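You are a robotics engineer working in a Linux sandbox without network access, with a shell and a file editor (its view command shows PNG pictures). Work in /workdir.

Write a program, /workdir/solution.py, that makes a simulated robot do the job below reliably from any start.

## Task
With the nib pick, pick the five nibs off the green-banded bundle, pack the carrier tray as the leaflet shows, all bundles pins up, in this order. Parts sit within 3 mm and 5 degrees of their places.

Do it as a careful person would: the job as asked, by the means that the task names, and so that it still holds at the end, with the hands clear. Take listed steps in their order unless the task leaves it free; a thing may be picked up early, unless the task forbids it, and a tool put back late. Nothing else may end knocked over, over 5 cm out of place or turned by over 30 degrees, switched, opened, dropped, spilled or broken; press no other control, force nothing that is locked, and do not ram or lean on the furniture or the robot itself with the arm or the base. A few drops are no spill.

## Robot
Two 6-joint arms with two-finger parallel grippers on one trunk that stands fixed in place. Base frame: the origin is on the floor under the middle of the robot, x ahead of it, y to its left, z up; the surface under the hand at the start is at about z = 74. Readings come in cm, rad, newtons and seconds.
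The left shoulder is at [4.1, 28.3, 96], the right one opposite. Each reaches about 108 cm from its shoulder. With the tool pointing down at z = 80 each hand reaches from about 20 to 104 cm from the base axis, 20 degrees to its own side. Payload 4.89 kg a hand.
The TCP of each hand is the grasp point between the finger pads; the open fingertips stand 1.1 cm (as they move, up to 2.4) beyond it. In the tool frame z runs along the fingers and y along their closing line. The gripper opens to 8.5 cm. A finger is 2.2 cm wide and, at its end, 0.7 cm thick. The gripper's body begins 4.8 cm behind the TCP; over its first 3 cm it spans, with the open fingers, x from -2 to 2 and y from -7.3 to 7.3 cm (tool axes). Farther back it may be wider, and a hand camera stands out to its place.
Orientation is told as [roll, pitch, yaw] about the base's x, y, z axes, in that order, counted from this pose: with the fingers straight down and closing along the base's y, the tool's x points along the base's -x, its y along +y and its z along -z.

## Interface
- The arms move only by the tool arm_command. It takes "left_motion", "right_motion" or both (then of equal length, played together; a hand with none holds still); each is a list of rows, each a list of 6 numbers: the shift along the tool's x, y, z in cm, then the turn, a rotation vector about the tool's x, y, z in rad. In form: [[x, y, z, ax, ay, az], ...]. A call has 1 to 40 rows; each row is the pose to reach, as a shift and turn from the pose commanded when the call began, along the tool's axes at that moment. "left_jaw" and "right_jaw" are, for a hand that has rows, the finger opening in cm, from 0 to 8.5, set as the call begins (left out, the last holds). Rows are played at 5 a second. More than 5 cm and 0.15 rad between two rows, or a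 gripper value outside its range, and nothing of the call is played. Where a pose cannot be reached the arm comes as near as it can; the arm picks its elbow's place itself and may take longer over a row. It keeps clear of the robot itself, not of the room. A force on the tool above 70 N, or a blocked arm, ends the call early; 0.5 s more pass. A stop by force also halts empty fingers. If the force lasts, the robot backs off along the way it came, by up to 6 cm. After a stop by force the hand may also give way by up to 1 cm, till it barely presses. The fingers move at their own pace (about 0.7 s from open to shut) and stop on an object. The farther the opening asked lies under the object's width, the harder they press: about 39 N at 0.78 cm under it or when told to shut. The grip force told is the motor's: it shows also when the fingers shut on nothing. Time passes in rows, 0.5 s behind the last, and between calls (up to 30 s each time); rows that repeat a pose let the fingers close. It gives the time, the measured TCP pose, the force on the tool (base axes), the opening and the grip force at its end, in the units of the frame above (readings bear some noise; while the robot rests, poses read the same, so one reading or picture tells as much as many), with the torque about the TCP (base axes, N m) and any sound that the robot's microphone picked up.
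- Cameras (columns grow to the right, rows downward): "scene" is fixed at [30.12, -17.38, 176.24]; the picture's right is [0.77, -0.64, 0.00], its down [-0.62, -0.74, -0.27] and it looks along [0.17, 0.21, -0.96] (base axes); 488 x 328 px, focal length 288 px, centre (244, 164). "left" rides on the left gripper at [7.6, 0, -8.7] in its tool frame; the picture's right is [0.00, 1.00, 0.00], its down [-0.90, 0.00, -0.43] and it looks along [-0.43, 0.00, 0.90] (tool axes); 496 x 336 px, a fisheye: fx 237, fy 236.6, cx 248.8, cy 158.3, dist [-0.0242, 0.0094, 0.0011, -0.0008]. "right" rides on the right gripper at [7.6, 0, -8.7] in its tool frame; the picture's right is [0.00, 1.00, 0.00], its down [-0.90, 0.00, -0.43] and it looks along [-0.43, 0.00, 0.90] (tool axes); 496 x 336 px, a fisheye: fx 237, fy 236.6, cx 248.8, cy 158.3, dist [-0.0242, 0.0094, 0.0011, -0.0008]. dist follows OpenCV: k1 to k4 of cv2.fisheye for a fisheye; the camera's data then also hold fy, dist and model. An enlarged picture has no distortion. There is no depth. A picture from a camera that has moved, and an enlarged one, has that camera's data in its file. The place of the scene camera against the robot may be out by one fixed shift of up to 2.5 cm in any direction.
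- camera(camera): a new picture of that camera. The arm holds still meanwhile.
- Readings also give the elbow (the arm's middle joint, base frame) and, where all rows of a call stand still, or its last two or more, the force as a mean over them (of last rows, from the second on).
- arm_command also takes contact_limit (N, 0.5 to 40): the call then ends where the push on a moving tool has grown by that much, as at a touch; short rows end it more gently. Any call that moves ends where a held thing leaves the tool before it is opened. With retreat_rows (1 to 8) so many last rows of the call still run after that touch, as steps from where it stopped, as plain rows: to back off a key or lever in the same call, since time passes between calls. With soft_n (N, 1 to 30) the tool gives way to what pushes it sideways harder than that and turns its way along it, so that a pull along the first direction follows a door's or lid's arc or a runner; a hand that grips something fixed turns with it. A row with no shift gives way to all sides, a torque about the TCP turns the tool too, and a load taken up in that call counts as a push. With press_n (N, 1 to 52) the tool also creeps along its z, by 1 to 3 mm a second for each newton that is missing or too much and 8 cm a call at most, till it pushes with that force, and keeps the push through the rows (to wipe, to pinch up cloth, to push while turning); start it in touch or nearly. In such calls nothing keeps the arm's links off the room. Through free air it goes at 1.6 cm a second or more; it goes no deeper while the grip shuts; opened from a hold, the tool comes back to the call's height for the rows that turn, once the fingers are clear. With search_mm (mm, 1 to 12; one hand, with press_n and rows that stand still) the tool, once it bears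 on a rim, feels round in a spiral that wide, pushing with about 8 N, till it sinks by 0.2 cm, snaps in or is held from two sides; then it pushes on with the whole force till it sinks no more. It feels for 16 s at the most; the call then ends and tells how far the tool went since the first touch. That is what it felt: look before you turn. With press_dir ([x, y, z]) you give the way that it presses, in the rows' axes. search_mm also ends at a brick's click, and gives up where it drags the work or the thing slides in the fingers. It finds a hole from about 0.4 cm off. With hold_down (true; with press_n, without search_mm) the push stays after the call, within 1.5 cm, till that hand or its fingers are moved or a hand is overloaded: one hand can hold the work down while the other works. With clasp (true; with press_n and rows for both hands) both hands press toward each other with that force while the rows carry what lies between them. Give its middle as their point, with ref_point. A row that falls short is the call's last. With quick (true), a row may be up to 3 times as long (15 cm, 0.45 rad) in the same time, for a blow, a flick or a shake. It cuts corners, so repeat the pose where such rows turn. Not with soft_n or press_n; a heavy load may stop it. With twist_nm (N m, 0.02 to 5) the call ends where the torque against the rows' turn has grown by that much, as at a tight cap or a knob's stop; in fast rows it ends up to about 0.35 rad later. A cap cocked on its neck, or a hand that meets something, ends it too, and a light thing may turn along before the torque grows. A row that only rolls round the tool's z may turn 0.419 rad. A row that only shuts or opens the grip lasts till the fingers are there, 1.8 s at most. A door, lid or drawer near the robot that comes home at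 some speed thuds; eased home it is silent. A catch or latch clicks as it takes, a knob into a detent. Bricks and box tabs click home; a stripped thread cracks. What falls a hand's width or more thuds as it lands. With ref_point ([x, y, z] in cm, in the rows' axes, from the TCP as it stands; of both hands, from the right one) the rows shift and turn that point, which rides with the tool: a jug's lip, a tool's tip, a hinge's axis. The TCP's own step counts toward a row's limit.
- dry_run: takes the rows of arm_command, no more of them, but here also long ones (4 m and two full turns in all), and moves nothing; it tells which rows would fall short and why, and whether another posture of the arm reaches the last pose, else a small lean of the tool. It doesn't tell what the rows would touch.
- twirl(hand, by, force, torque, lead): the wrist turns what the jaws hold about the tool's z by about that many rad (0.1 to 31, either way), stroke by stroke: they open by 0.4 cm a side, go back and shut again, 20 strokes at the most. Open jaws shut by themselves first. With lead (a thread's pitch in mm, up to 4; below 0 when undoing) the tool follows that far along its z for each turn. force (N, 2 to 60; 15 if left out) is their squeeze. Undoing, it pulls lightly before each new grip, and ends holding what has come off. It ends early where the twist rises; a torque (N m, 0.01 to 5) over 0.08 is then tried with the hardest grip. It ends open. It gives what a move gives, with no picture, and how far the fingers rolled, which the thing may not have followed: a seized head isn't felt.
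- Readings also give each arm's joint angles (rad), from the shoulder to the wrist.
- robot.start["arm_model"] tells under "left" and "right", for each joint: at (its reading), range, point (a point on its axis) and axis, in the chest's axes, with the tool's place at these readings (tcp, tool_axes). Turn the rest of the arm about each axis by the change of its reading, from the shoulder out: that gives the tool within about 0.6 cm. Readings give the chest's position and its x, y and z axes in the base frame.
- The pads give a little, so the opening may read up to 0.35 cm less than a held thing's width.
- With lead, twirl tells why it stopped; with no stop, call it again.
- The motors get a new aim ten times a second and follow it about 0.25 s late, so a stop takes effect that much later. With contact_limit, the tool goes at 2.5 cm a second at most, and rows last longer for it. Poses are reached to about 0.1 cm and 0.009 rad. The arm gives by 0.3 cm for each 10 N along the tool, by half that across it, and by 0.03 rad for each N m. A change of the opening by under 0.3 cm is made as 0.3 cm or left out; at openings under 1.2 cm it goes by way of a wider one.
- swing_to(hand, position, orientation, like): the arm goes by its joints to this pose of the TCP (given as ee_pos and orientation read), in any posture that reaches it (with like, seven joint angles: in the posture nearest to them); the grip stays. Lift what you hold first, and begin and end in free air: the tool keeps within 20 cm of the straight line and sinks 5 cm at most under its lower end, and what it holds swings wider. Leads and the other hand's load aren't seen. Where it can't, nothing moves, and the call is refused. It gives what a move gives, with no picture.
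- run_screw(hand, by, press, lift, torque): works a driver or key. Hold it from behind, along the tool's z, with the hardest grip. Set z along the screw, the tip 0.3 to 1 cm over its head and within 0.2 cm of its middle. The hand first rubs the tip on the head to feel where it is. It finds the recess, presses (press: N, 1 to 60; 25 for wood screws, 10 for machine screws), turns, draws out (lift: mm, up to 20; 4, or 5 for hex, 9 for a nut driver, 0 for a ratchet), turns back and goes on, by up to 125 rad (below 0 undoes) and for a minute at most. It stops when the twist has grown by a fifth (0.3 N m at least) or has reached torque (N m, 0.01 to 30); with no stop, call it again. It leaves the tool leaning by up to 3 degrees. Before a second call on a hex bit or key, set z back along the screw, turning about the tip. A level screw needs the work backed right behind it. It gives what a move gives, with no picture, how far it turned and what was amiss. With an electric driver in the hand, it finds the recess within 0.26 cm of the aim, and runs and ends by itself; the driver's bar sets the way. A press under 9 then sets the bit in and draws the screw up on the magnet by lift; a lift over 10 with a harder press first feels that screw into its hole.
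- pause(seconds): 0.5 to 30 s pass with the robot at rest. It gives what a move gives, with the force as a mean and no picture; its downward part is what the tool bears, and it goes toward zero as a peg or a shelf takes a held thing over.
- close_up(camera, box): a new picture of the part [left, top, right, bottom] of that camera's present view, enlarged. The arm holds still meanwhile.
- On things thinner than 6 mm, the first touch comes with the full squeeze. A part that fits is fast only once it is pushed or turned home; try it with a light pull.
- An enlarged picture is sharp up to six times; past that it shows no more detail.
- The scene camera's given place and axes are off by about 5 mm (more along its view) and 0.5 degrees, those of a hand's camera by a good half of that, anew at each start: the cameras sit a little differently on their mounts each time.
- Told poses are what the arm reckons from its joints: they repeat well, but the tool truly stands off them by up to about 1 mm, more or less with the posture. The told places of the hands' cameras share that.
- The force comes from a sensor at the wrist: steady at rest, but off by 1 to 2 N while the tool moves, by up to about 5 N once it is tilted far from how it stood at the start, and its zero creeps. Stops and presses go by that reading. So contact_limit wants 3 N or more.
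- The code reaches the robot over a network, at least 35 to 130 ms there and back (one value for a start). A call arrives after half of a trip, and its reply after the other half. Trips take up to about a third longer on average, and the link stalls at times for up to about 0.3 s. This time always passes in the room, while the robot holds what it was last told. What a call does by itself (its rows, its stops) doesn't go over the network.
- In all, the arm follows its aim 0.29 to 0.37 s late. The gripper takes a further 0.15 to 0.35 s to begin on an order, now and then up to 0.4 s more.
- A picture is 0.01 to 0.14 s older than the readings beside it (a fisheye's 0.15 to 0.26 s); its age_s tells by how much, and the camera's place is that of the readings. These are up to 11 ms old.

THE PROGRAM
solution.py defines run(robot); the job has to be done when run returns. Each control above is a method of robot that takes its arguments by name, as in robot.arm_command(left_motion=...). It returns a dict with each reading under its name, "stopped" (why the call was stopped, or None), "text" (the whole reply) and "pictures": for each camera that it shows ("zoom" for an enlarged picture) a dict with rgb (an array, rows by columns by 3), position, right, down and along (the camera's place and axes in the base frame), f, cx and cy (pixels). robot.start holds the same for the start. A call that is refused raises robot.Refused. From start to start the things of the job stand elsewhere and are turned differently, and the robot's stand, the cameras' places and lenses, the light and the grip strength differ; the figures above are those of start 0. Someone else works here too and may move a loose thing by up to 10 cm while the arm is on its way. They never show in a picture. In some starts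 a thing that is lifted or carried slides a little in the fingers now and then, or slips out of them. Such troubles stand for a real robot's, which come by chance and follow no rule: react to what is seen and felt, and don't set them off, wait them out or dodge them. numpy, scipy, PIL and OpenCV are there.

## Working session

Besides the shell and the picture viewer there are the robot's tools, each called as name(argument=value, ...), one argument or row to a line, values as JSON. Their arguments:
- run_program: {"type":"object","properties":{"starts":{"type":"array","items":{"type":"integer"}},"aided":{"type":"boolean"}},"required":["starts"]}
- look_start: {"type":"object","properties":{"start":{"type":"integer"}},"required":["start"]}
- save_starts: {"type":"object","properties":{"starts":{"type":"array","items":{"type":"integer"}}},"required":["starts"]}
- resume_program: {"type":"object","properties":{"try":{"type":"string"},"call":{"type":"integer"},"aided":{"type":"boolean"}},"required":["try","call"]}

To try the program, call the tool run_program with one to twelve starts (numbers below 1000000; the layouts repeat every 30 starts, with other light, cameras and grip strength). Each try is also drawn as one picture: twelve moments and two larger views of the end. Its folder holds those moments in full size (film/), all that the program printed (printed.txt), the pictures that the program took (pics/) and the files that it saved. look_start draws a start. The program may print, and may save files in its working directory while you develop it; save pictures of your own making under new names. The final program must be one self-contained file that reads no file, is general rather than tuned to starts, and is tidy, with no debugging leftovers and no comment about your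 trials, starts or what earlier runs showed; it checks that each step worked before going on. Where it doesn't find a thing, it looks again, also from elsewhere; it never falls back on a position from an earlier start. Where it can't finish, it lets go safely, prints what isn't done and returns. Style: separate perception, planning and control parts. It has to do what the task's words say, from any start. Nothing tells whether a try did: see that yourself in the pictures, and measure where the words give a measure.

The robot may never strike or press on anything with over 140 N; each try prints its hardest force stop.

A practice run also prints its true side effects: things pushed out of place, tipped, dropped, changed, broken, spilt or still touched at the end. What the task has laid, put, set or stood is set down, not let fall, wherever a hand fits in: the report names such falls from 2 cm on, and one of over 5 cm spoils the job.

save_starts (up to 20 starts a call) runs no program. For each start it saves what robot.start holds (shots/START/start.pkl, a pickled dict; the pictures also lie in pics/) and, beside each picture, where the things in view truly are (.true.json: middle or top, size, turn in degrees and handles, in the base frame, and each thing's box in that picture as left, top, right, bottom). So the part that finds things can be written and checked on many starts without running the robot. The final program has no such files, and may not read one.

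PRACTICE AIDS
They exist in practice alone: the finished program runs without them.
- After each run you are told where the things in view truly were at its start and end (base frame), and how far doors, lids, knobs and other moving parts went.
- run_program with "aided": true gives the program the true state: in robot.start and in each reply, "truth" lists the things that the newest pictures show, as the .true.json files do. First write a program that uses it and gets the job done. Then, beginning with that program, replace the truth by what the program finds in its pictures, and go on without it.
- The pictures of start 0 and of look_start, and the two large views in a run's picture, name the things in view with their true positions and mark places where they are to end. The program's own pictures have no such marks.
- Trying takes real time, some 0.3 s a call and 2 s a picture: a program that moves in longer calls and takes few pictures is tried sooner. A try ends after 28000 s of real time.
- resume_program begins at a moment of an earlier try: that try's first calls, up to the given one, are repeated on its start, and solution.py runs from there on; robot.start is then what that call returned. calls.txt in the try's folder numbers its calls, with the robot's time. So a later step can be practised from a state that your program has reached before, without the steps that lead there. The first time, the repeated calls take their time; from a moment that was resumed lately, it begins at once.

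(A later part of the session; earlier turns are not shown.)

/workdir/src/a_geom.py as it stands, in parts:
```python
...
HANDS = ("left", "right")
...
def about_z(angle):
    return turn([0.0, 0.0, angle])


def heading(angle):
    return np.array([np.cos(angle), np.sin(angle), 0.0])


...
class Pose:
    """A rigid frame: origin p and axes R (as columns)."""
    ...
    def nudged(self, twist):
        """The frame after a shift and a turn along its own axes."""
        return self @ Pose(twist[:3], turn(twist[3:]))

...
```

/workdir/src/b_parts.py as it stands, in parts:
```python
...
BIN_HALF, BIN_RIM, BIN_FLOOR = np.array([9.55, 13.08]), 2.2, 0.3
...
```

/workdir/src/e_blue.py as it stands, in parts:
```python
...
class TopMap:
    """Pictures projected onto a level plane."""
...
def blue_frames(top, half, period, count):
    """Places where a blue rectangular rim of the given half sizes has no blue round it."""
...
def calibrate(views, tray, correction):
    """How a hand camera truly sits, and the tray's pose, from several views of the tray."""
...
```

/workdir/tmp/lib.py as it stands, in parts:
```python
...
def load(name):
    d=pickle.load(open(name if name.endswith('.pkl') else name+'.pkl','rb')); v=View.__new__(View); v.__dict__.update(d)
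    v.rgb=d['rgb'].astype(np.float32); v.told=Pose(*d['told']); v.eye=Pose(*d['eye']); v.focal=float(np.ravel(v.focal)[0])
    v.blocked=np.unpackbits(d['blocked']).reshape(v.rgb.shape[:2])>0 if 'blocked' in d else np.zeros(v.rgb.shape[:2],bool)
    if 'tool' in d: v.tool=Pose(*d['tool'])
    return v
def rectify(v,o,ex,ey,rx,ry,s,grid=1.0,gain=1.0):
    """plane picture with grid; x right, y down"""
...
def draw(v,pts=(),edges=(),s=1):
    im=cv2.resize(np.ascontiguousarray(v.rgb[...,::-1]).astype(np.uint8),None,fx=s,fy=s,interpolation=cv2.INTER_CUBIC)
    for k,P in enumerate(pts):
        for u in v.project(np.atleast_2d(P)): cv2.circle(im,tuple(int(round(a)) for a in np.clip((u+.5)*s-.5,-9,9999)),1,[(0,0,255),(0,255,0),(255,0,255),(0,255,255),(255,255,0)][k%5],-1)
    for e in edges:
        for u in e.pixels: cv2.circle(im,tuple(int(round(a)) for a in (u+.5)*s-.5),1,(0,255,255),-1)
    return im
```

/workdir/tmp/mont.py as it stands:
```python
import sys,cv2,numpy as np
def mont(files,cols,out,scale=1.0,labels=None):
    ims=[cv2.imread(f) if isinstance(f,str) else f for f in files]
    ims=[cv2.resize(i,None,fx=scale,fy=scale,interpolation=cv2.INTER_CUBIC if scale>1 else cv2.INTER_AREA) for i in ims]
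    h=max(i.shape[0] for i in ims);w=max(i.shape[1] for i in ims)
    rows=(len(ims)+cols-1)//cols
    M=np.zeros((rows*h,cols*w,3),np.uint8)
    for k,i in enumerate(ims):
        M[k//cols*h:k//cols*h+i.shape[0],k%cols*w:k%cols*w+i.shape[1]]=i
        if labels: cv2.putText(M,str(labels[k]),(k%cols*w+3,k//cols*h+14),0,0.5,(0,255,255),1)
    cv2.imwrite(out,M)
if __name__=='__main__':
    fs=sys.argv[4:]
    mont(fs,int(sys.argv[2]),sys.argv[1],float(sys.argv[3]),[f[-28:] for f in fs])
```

View /workdir/start0/pics/000_scene.png

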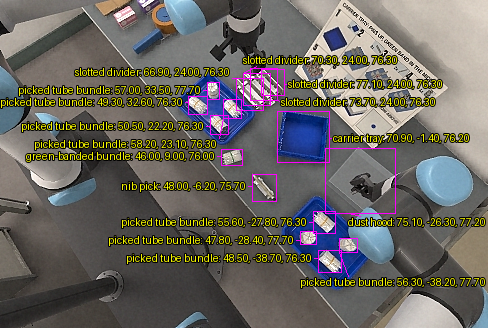

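```bash
cd /workdir && cat > tmp/t1.py <<'E'
import sys; sys.path.insert(0,'tmp')
from lib import *
s=int(sys.argv[1])
d=f'runs/012_start{s}/'
for t in pickle.load(open(d+'truth.pkl','rb')): print(t)
names=['left_sv0','left_sv1','right_sv0','right_sv1','left_near_bin','left_near_green','left_near_rack','right_near_bin','right_near_pick','right_near_hood','left_far_rack','right_far_hood']
mont([draw(load(d+n)) for n in names],4,'tmp/a.png',0.9,names)
E
python3 tmp/t1.py 2
```

```text
{'name': 'nib pick', 'centre': [68.0, -11.2, 75.7], 'size': [12.7, 1.0, 1.0], 'yaw': -90.0, 'tilt': 0, 'foot_top_z': [75.2, 76.2]}
{'name': 'green-banded bundle', 'centre': [69.8, 2.6, 76.0], 'size': [4.0, 4.1, 6.8], 'yaw': -170.0, 'tilt': 90, 'foot_top_z': [74.0, 78.0]}
{'name': 'carrier tray', 'centre': [88.1, -4.4, 76.2], 'size': [16.8, 16.8, 4.4], 'yaw': -139.0, 'tilt': 0, 'foot_top_z': [74.0, 78.4]}
{'name': 'slotted divider', 'centre': [85.3, 18.5, 75.9], 'size': [15.2, 0.3, 3.8], 'yaw': -90.0, 'tilt': 0, 'foot_top_z': [74.0, 77.8]}
{'name': 'slotted divider', 'centre': [90.3, 19.0, 76.3], 'size': [15.2, 0.3, 3.8], 'yaw': -90.0, 'tilt': 0, 'foot_top_z': [74.4, 78.2]}
{'name': 'slotted divider', 'centre': [93.7, 19.0, 76.3], 'size': [15.2, 0.3, 3.8], 'yaw': -90.0, 'tilt': 180, 'foot_top_z': [74.4, 78.2]}
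{'name': 'slotted divider', 'centre': [97.1, 19.2, 76.3], 'size': [15.2, 0.3, 3.8], 'yaw': -90.0, 'tilt': 180, 'foot_top_z': [74.4, 78.2]}
{'name': 'picked tube bundle', 'centre': [68.4, 27.6, 76.3], 'size': [4.0, 4.1, 6.8], 'yaw': -86.0, 'tilt': 90, 'foot_top_z': [74.3, 78.3]}
{'name': 'picked tube bundle', 'centre': [76.1, 27.5, 77.7], 'size': [4.0, 4.1, 6.8], 'yaw': -51.0, 'tilt': 0, 'foot_top_z': [74.3, 81.0]}
{'name': 'picked tube bundle', 'centre': [68.2, 17.2, 76.3], 'size': [4.0, 4.1, 6.8], 'yaw': 81.0, 'tilt': 90, 'foot_top_z': [74.3, 78.3]}
{'name': 'picked tube bundle', 'centre': [76.0, 17.1, 76.3], 'size': [4.0, 4.1, 6.8], 'yaw': -93.0, 'tilt': 90, 'foot_top_z': [74.3, 78.3]}
{'name': 'picked tube bundle', 'centre': [68.8, -27.9, 77.7], 'size': [4.0, 4.1, 6.8], 'yaw': 64.0, 'tilt': 0, 'foot_top_z': [74.3, 81.0]}
{'name': 'picked tube bundle', 'centre': [76.5, -28.7, 76.3], 'size': [4.0, 4.1, 6.8], 'yaw': 87.0, 'tilt': 90, 'foot_top_z': [74.3, 78.3]}
{'name': 'picked tube bundle', 'centre': [67.6, -38.1, 76.3], 'size': [4.0, 4.1, 6.8], 'yaw': -93.0, 'tilt': 90, 'foot_top_z': [74.3, 78.3]}
{'name': 'picked tube bundle', 'centre': [75.4, -39.0, 77.7], 'size': [4.0, 4.1, 6.8], 'yaw': -176.0, 'tilt': 0, 'foot_top_z': [74.3, 81.0]}
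{'name': 'dust hood', 'centre': [100.5, -34.8, 77.2], 'size': [16.7, 16.7, 6.5], 'yaw': 80.0, 'tilt': 0, 'foot_top_z': [74.0, 80.5]}
```

View /workdir/tmp/a.png

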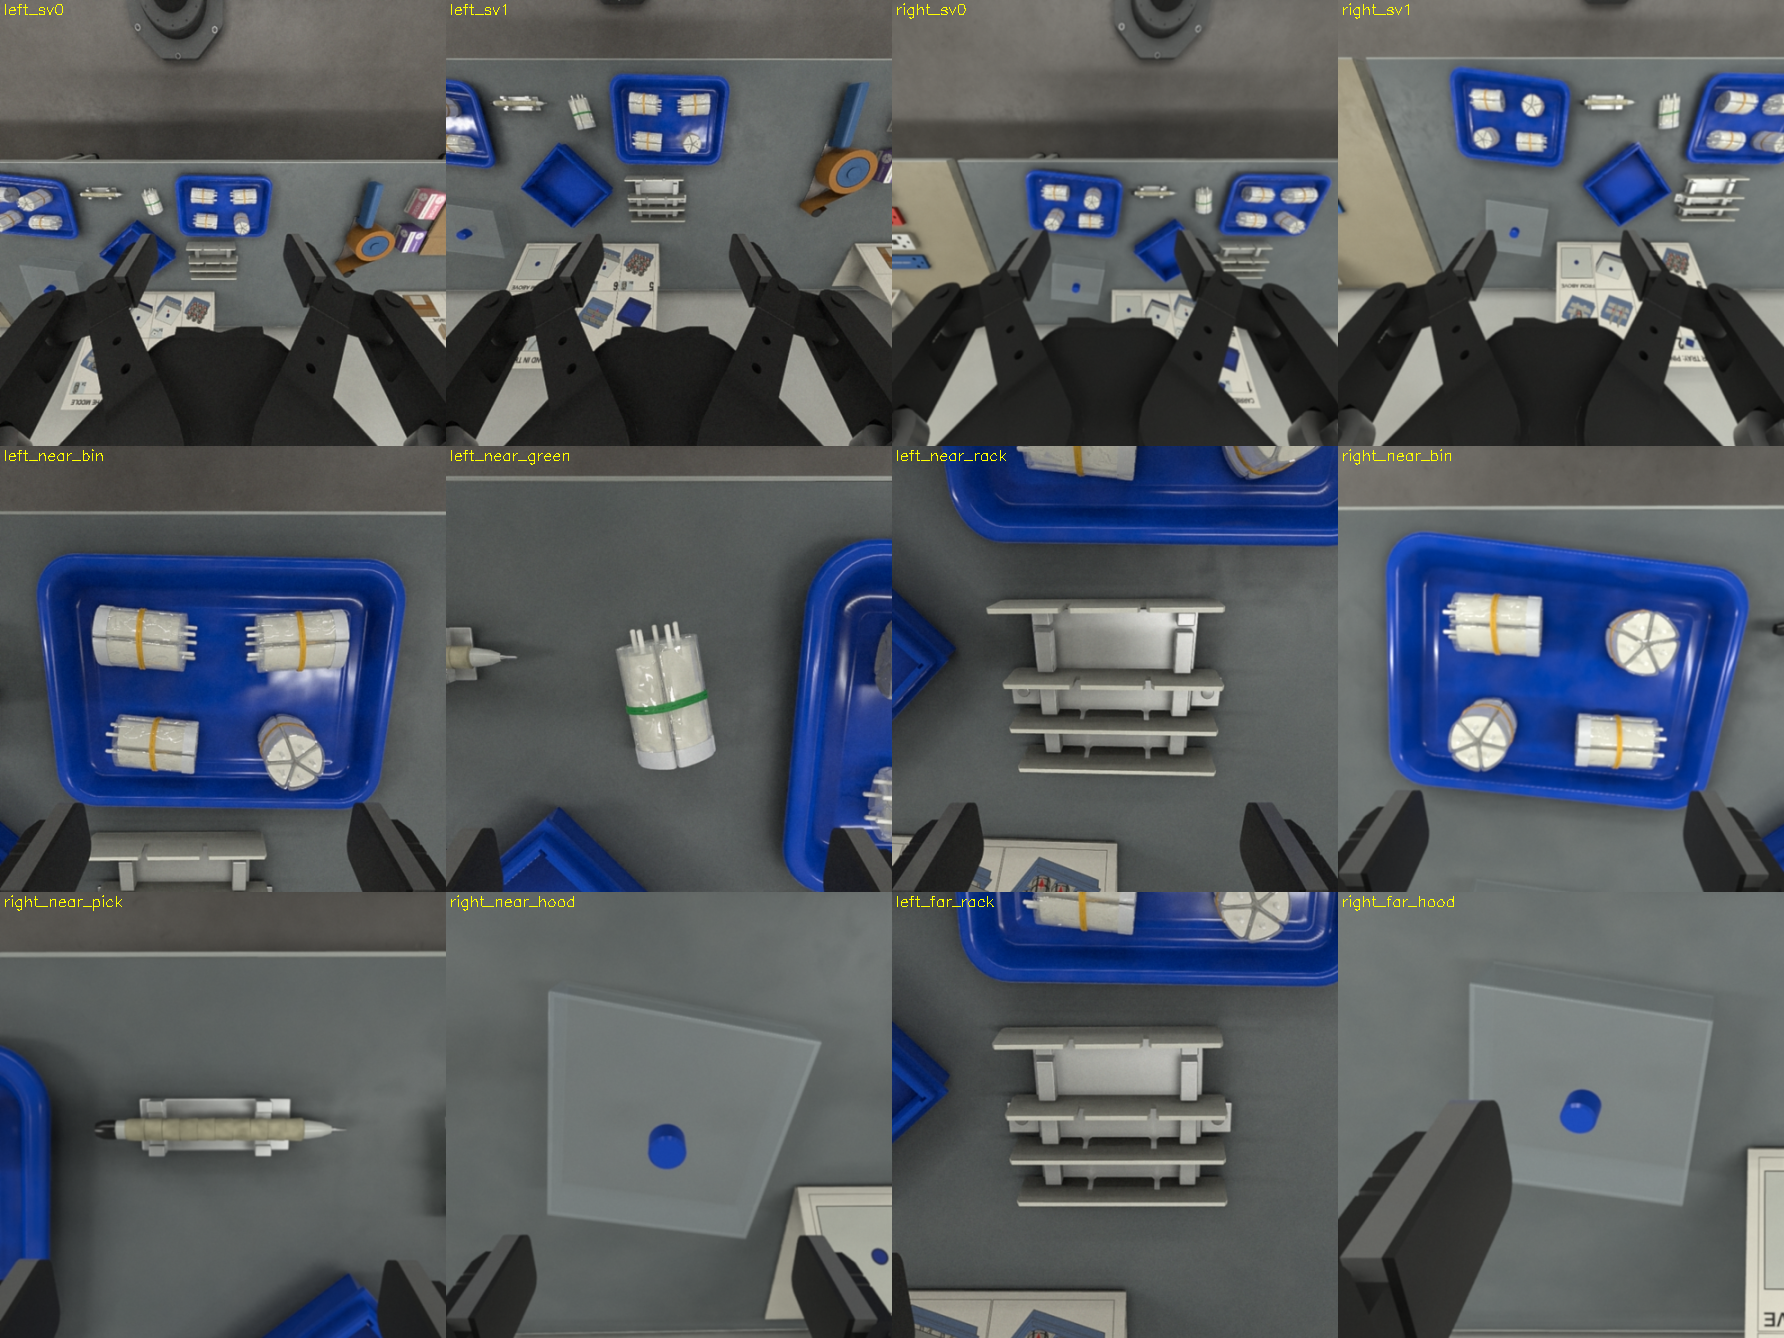

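```bash
cd /workdir && cat >> tmp/lib.py <<'E'
S12=[2,4,5,6,15,19,20,29]
def truth(d):
    T={}
    for t in pickle.load(open(d+'truth.pkl','rb')): T.setdefault(t['name'],[]).append(t)
    return T
def bgr(rgb): return np.ascontiguousarray(np.clip(rgb,0,255)[...,::-1]).astype(np.uint8)
E
cat > tmp/t2.py <<'E'
import sys,time; sys.path.insert(0,'tmp')
from lib import *
ims=[];CAL={}
for s in S12:
    d=f'runs/012_start{s}/'; T=truth(d); t=T['carrier tray'][0]
    t0=time.time()
    V=[load(d+n) for n in ('left_sv0','left_sv1','right_sv0','right_sv1')]
    top=TopMap(V,77.5,(75,0),np.array([45,65]),0.4)
    f=blue_frames(top,(8.1,8.1),np.pi/2,3)
    top2=TopMap(V,76,(75,0),np.array([45,65]),0.4)
    g=blue_frames(top2,BIN_HALF,np.pi,3)
    print(s,t['centre'],t['yaw']%90,[(p.p[:2],round(np.degrees(p.yaw)),round(sc,2)) for p,sc in f]); print('    ',[(p.p[:2],round(np.degrees(p.yaw)),round(sc,2)) for p,sc in g],time.time()-t0)
    ims.append(bgr(top.rgb)[::-1,::-1])
    tray=Pose([*t['centre'][:2],74],about_z(np.radians(t['yaw'])))
    for h in HANDS:
        t0=time.time()
        W=[load(d+f'{h}_cal{i}') for i in range(5)]
        c,tr,err=calibrate(W,tray,np.zeros(6)); CAL[s,h]=c
        print('  ',h,c,tr.p,np.degrees(tr.yaw).round(2),err,round(time.time()-t0,1))
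pickle.dump(CAL,open('tmp/cal12.pkl','wb'))
mont(ims,4,'tmp/a.png',1.3,S12)
E
python3 tmp/t2.py
```

```text
2 [88.1, -4.4, 76.2] 41.0 [(array([87.6, -4.6]), 42, 0.87), (array([ 72.8, -28.6]), 84, 0.63), (array([72.4, 17.4]), 0, 0.62)]
     [(array([ 72.4, -33.4]), 174, 0.92), (array([72.8, 22.2]), 0, 0.92), (array([91.6, -7.4]), 42, 0.46)] 1.071465253829956
   left [ 0.12  -0.289 -0.451  0.001  0.002  0.   ] [88.079 -4.405 74.066] -138.58 [0.013 0.008 0.008 0.012 0.015] 0.4
   right [ 0.168  0.169 -0.555  0.    -0.001 -0.003] [88.102 -4.404 74.077] -138.51 [0.018 0.008 0.008 0.01  0.009] 0.4
4 [69.0, 8.8, 76.2] 63.0 [(array([69.6,  9.8]), 66, 0.91), (array([ 52.4, -15. ]), 0, 0.55), (array([ 52.4, -24.6]), 0, 0.53)]
     [(array([ 53.2, -19.8]), 0, 0.95), (array([52.8, 39.8]), 6, 0.92), (array([117.6,  33.8]), 174, 0.41)] 1.019737720489502
   left [ 0.013 -0.182 -0.795  0.001 -0.008  0.   ] [69.103  8.892 74.054] 62.96 [0.009 0.018 0.018 0.017 0.01 ] 0.4
   right [ 0.367  0.054  0.095 -0.001 -0.007  0.015] [69.088  8.826 74.138] 62.36 [0.008 0.028 0.022 0.025 0.013] 0.4
5 [86.4, 11.9, 76.2] 68.0 [(array([86.8, 12.2]), 66, 0.93), (array([69.6, 33. ]), 0, 0.62), (array([ 67.6, -24.2]), 84, 0.55)]
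     [(array([69.6, 38.6]), 0, 0.97), (array([ 66.8, -19.4]), 174, 0.93), (array([85.6,  7.8]), 156, 0.5)] 0.9965975284576416
   left [-0.242 -0.499  0.494 -0.    -0.002 -0.006] [86.378 11.834 74.072] -21.34 [0.013 0.01  0.009 0.015 0.015] 0.4
   right [-0.02  -0.132 -0.564  0.002  0.001 -0.005] [86.379 11.846 74.142] -21.1 [0.024 0.015 0.008 0.013 0.017] 0.3
6 [82.3, 2.3, 76.2] 3.0 [(array([82.8,  2.2]), 0, 0.8), (array([ 71.6, -24.6]), 6, 0.61), (array([74.4, 24.2]), 6, 0.61)]
     [(array([74.4, 29.4]), 6, 0.95), (array([ 72. , -29.4]), 6, 0.95), (array([73.6, 36.2]), 6, 0.41)] 0.7627861499786377
   left [ 0.163 -0.237  0.174  0.003  0.    -0.002] [82.413  2.248 74.103] -87.53 [0.008 0.004 0.011 0.009 0.006] 0.3
   right [ 0.177  0.024 -0.059 -0.003  0.001 -0.   ] [82.367  2.299 74.087] -87.25 [0.015 0.008 0.008 0.005 0.006] 0.3
15 [76.6, -7.4, 76.2] 41.0 [(array([76.4, -7.8]), 42, 0.94), (array([62. , 17.8]), 84, 0.54), (array([ 61.6, -37.4]), 0, 0.52)]
     [(array([62.8, 22.2]), 174, 0.95), (array([ 60.8, -43. ]), 0, 0.95), (array([ 60.8, -55. ]), 0, 0.51)] 0.8704283237457275
   left [-0.018 -0.393  0.06   0.001  0.002  0.   ] [76.665 -7.445 74.134] 130.21 [0.011 0.016 0.007 0.014 0.011] 0.3
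   right [ 0.116  0.165  0.161 -0.001 -0.     0.002] [76.673 -7.446 74.041] 130.32 [0.019 0.012 0.014 0.014 0.011] 0.3
19 [97.4, 0.3, 76.2] 1.0 [(array([96.8,  0.6]), 0, 0.73), (array([ 73.6, -18.6]), 0, 0.64), (array([ 73.6, -28.2]), 0, 0.63)]
     [(array([73.2, 34.6]), 0, 0.95), (array([ 73.6, -23.4]), 0, 0.95), (array([98. , -4.2]), 0, 0.55)] 1.1578495502471924
   left [-0.089 -0.401 -0.057 -0.01  -0.002  0.004] [97.453  0.313 74.051] 0.4 [0.015 0.017 0.021 0.018 0.025] 0.4
   right [ 0.149  0.104  0.123 -0.006  0.003 -0.   ] [97.363  0.21  73.995] 0.7 [0.027 0.014 0.021 0.013 0.015] 0.5
20 [76.5, -14.8, 76.2] 52.0 [(array([ 76.8, -15. ]), 54, 0.95), (array([55.6, 11. ]), 0, 0.55), (array([ 57.2, -38.2]), 6, 0.51)]
     [(array([56.4, 15.8]), 0, 0.94), (array([ 58. , -43.4]), 0, 0.92), (array([ 58. , -55.4]), 0, 0.5)] 1.2272653579711914
   left [-0.227 -0.047  0.105 -0.001  0.004 -0.006] [ 76.597 -14.781  74.045] 52.24 [0.011 0.008 0.008 0.011 0.007] 0.4
   right [ 0.205 -0.06  -0.131  0.     0.     0.003] [ 76.587 -14.8    74.038] 51.77 [0.009 0.005 0.004 0.013 0.007] 0.4
29 [69.2, 0.9, 76.2] 5.0 [(array([69.6,  0.6]), 6, 0.87), (array([ 57.2, -29.4]), 0, 0.54), (array([57.2, 27.8]), 84, 0.53)]
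     [(array([58.8, 32.6]), 174, 0.96), (array([ 58.8, -25. ]), 174, 0.95), (array([119.2,  33.8]), 150, 0.46)] 1.239797830581665
   left [ 0.423 -0.217  0.07   0.    -0.009  0.016] [69.185  0.895 73.982] 93.61 [0.025 0.015 0.017 0.03  0.02 ] 0.3
   right [ 0.176  0.118 -0.371  0.002 -0.004  0.   ] [69.17   0.886 74.001] 93.98 [0.008 0.009 0.01  0.026 0.017] 0.3
```

View /workdir/tmp/a.png

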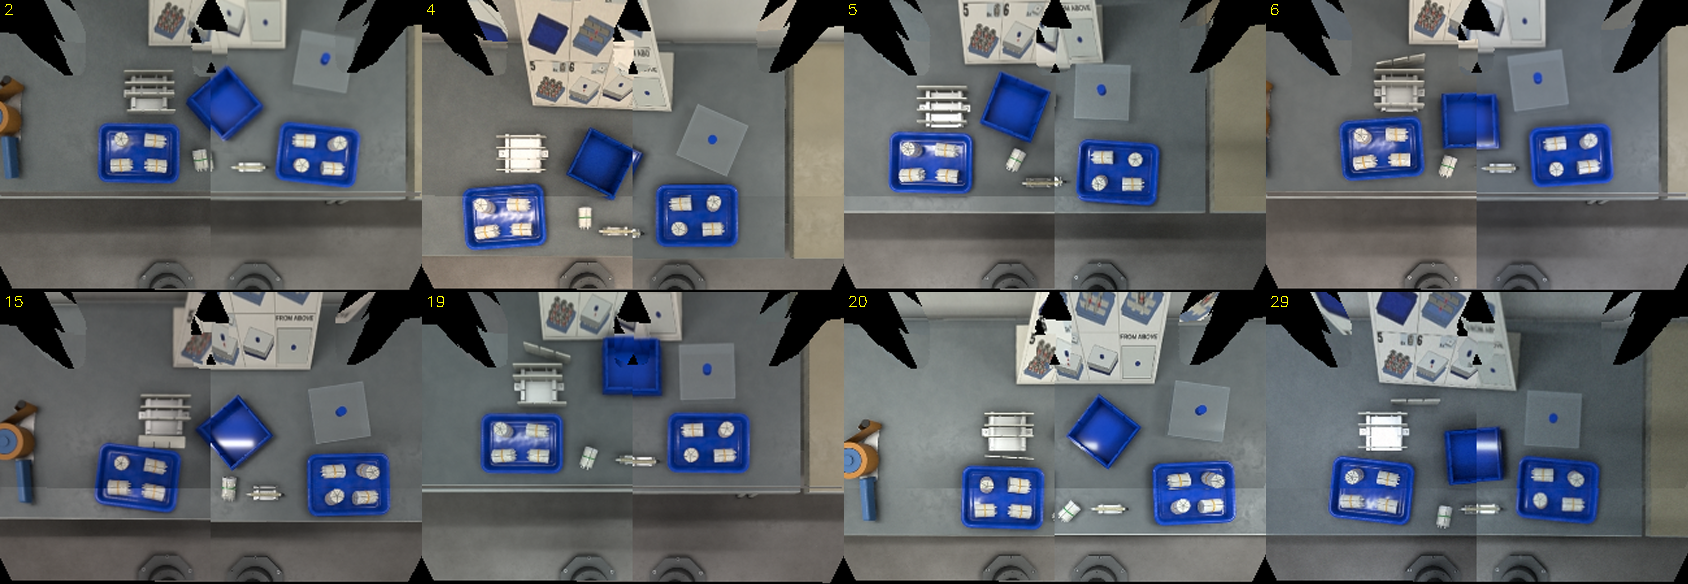

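```bash
cd /workdir && cat >> tmp/lib.py <<'E'
def loadc(s,n):
    v=load(f'runs/012_start{s}/'+n); v.eye=v.told.nudged(pickle.load(open('tmp/cal12.pkl','rb'))[s,n.split('_')[0]]); return v
E
cat > tmp/t1.py <<'E'
import sys; sys.path.insert(0,'tmp')
from lib import *
ims=[draw(loadc(s,n)) for n in ('left_near_bin','left_near_rack') for s in S12]
mont(ims,4,'tmp/a.png',0.9,S12*2)
E
python3 tmp/t1.py 2
```

```text
(no output)
```

View /workdir/tmp/a.png

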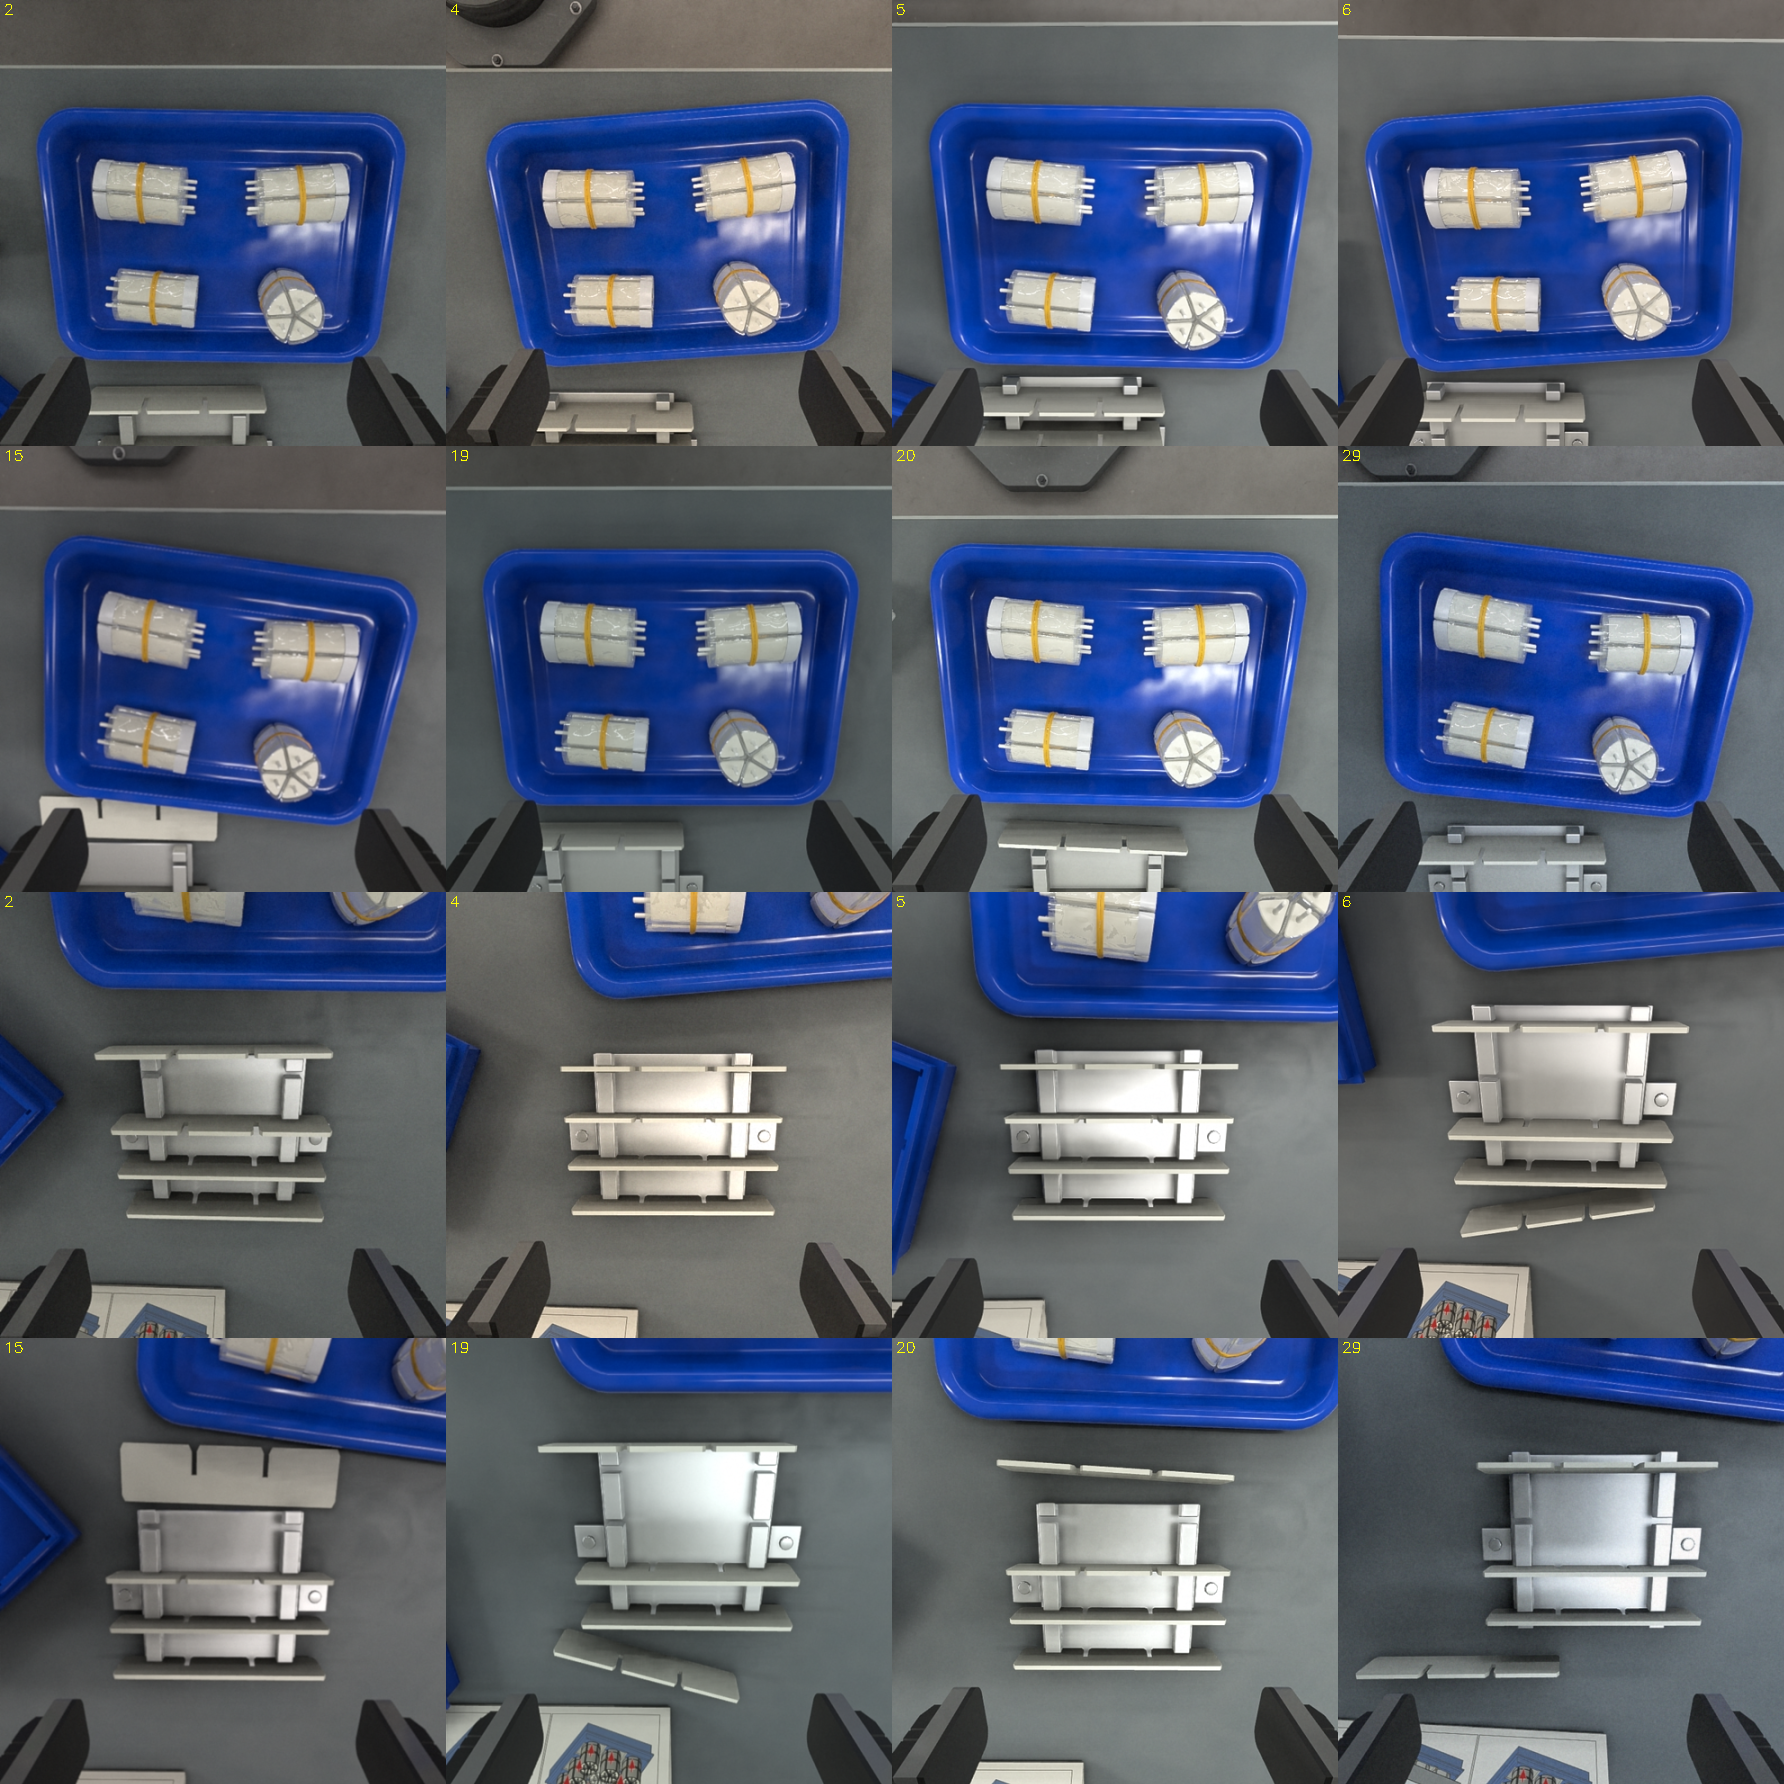

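```bash
cd /workdir && cat > tmp/t1.py <<'E'
import sys; sys.path.insert(0,'tmp')
from lib import *
ims=[]
for s in (2,4,19,29):
    T=truth(f'runs/012_start{s}/')
    for t in T['picked tube bundle']:
        if t['tilt']==0:
            h='left' if t['centre'][1]>T['nib pick'][0]['centre'][1] else 'right'
            v=loadc(s,h+'_near_bin'); a=np.radians(t['yaw'])
            ims.append(rectify(v,[*t['centre'][:2],74.3+5.7],heading(a),heading(a-np.pi/2),(-3,3),(-3,3),40,grid=1))
mont(ims,6,'tmp/a.png',1)
import json,collections
c=collections.Counter()
for s in range(30):
    seen={}
    for f in glob.glob(f'shots/{s}/pics/*.true.json'):
        for t in json.load(open(f)) if isinstance(json.load(open(f)),list) else json.load(open(f))['things']:
            seen[(t['name'],tuple(t['centre']))]=t
    c[tuple(sorted((t['tilt'],t['centre'][2]) for t in seen.values() if 'divider' in t['name']))]+=1
    c[tuple(sorted(t['tilt'] for t in seen.values() if 'bundle' in t['name']))]+=1
for k,n in c.items(): print(k,n)
E
python3 tmp/t1.py 2
```

```text
((0, 76.3), (0, 76.3), (180, 76.3), (180, 76.3)) 16
(0, 0, 0, 90, 90, 90, 90, 90, 90) 30
((0, 75.9), (0, 76.3), (180, 76.3), (180, 76.3)) 11
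((0, 76.3), (0, 76.3), (175, 76.3), (180, 76.3)) 1
((0, 76.3), (90, 74.1), (180, 76.3), (180, 76.3)) 1
((0, 75.9), (0, 75.9), (180, 76.3), (180, 76.3)) 1
```

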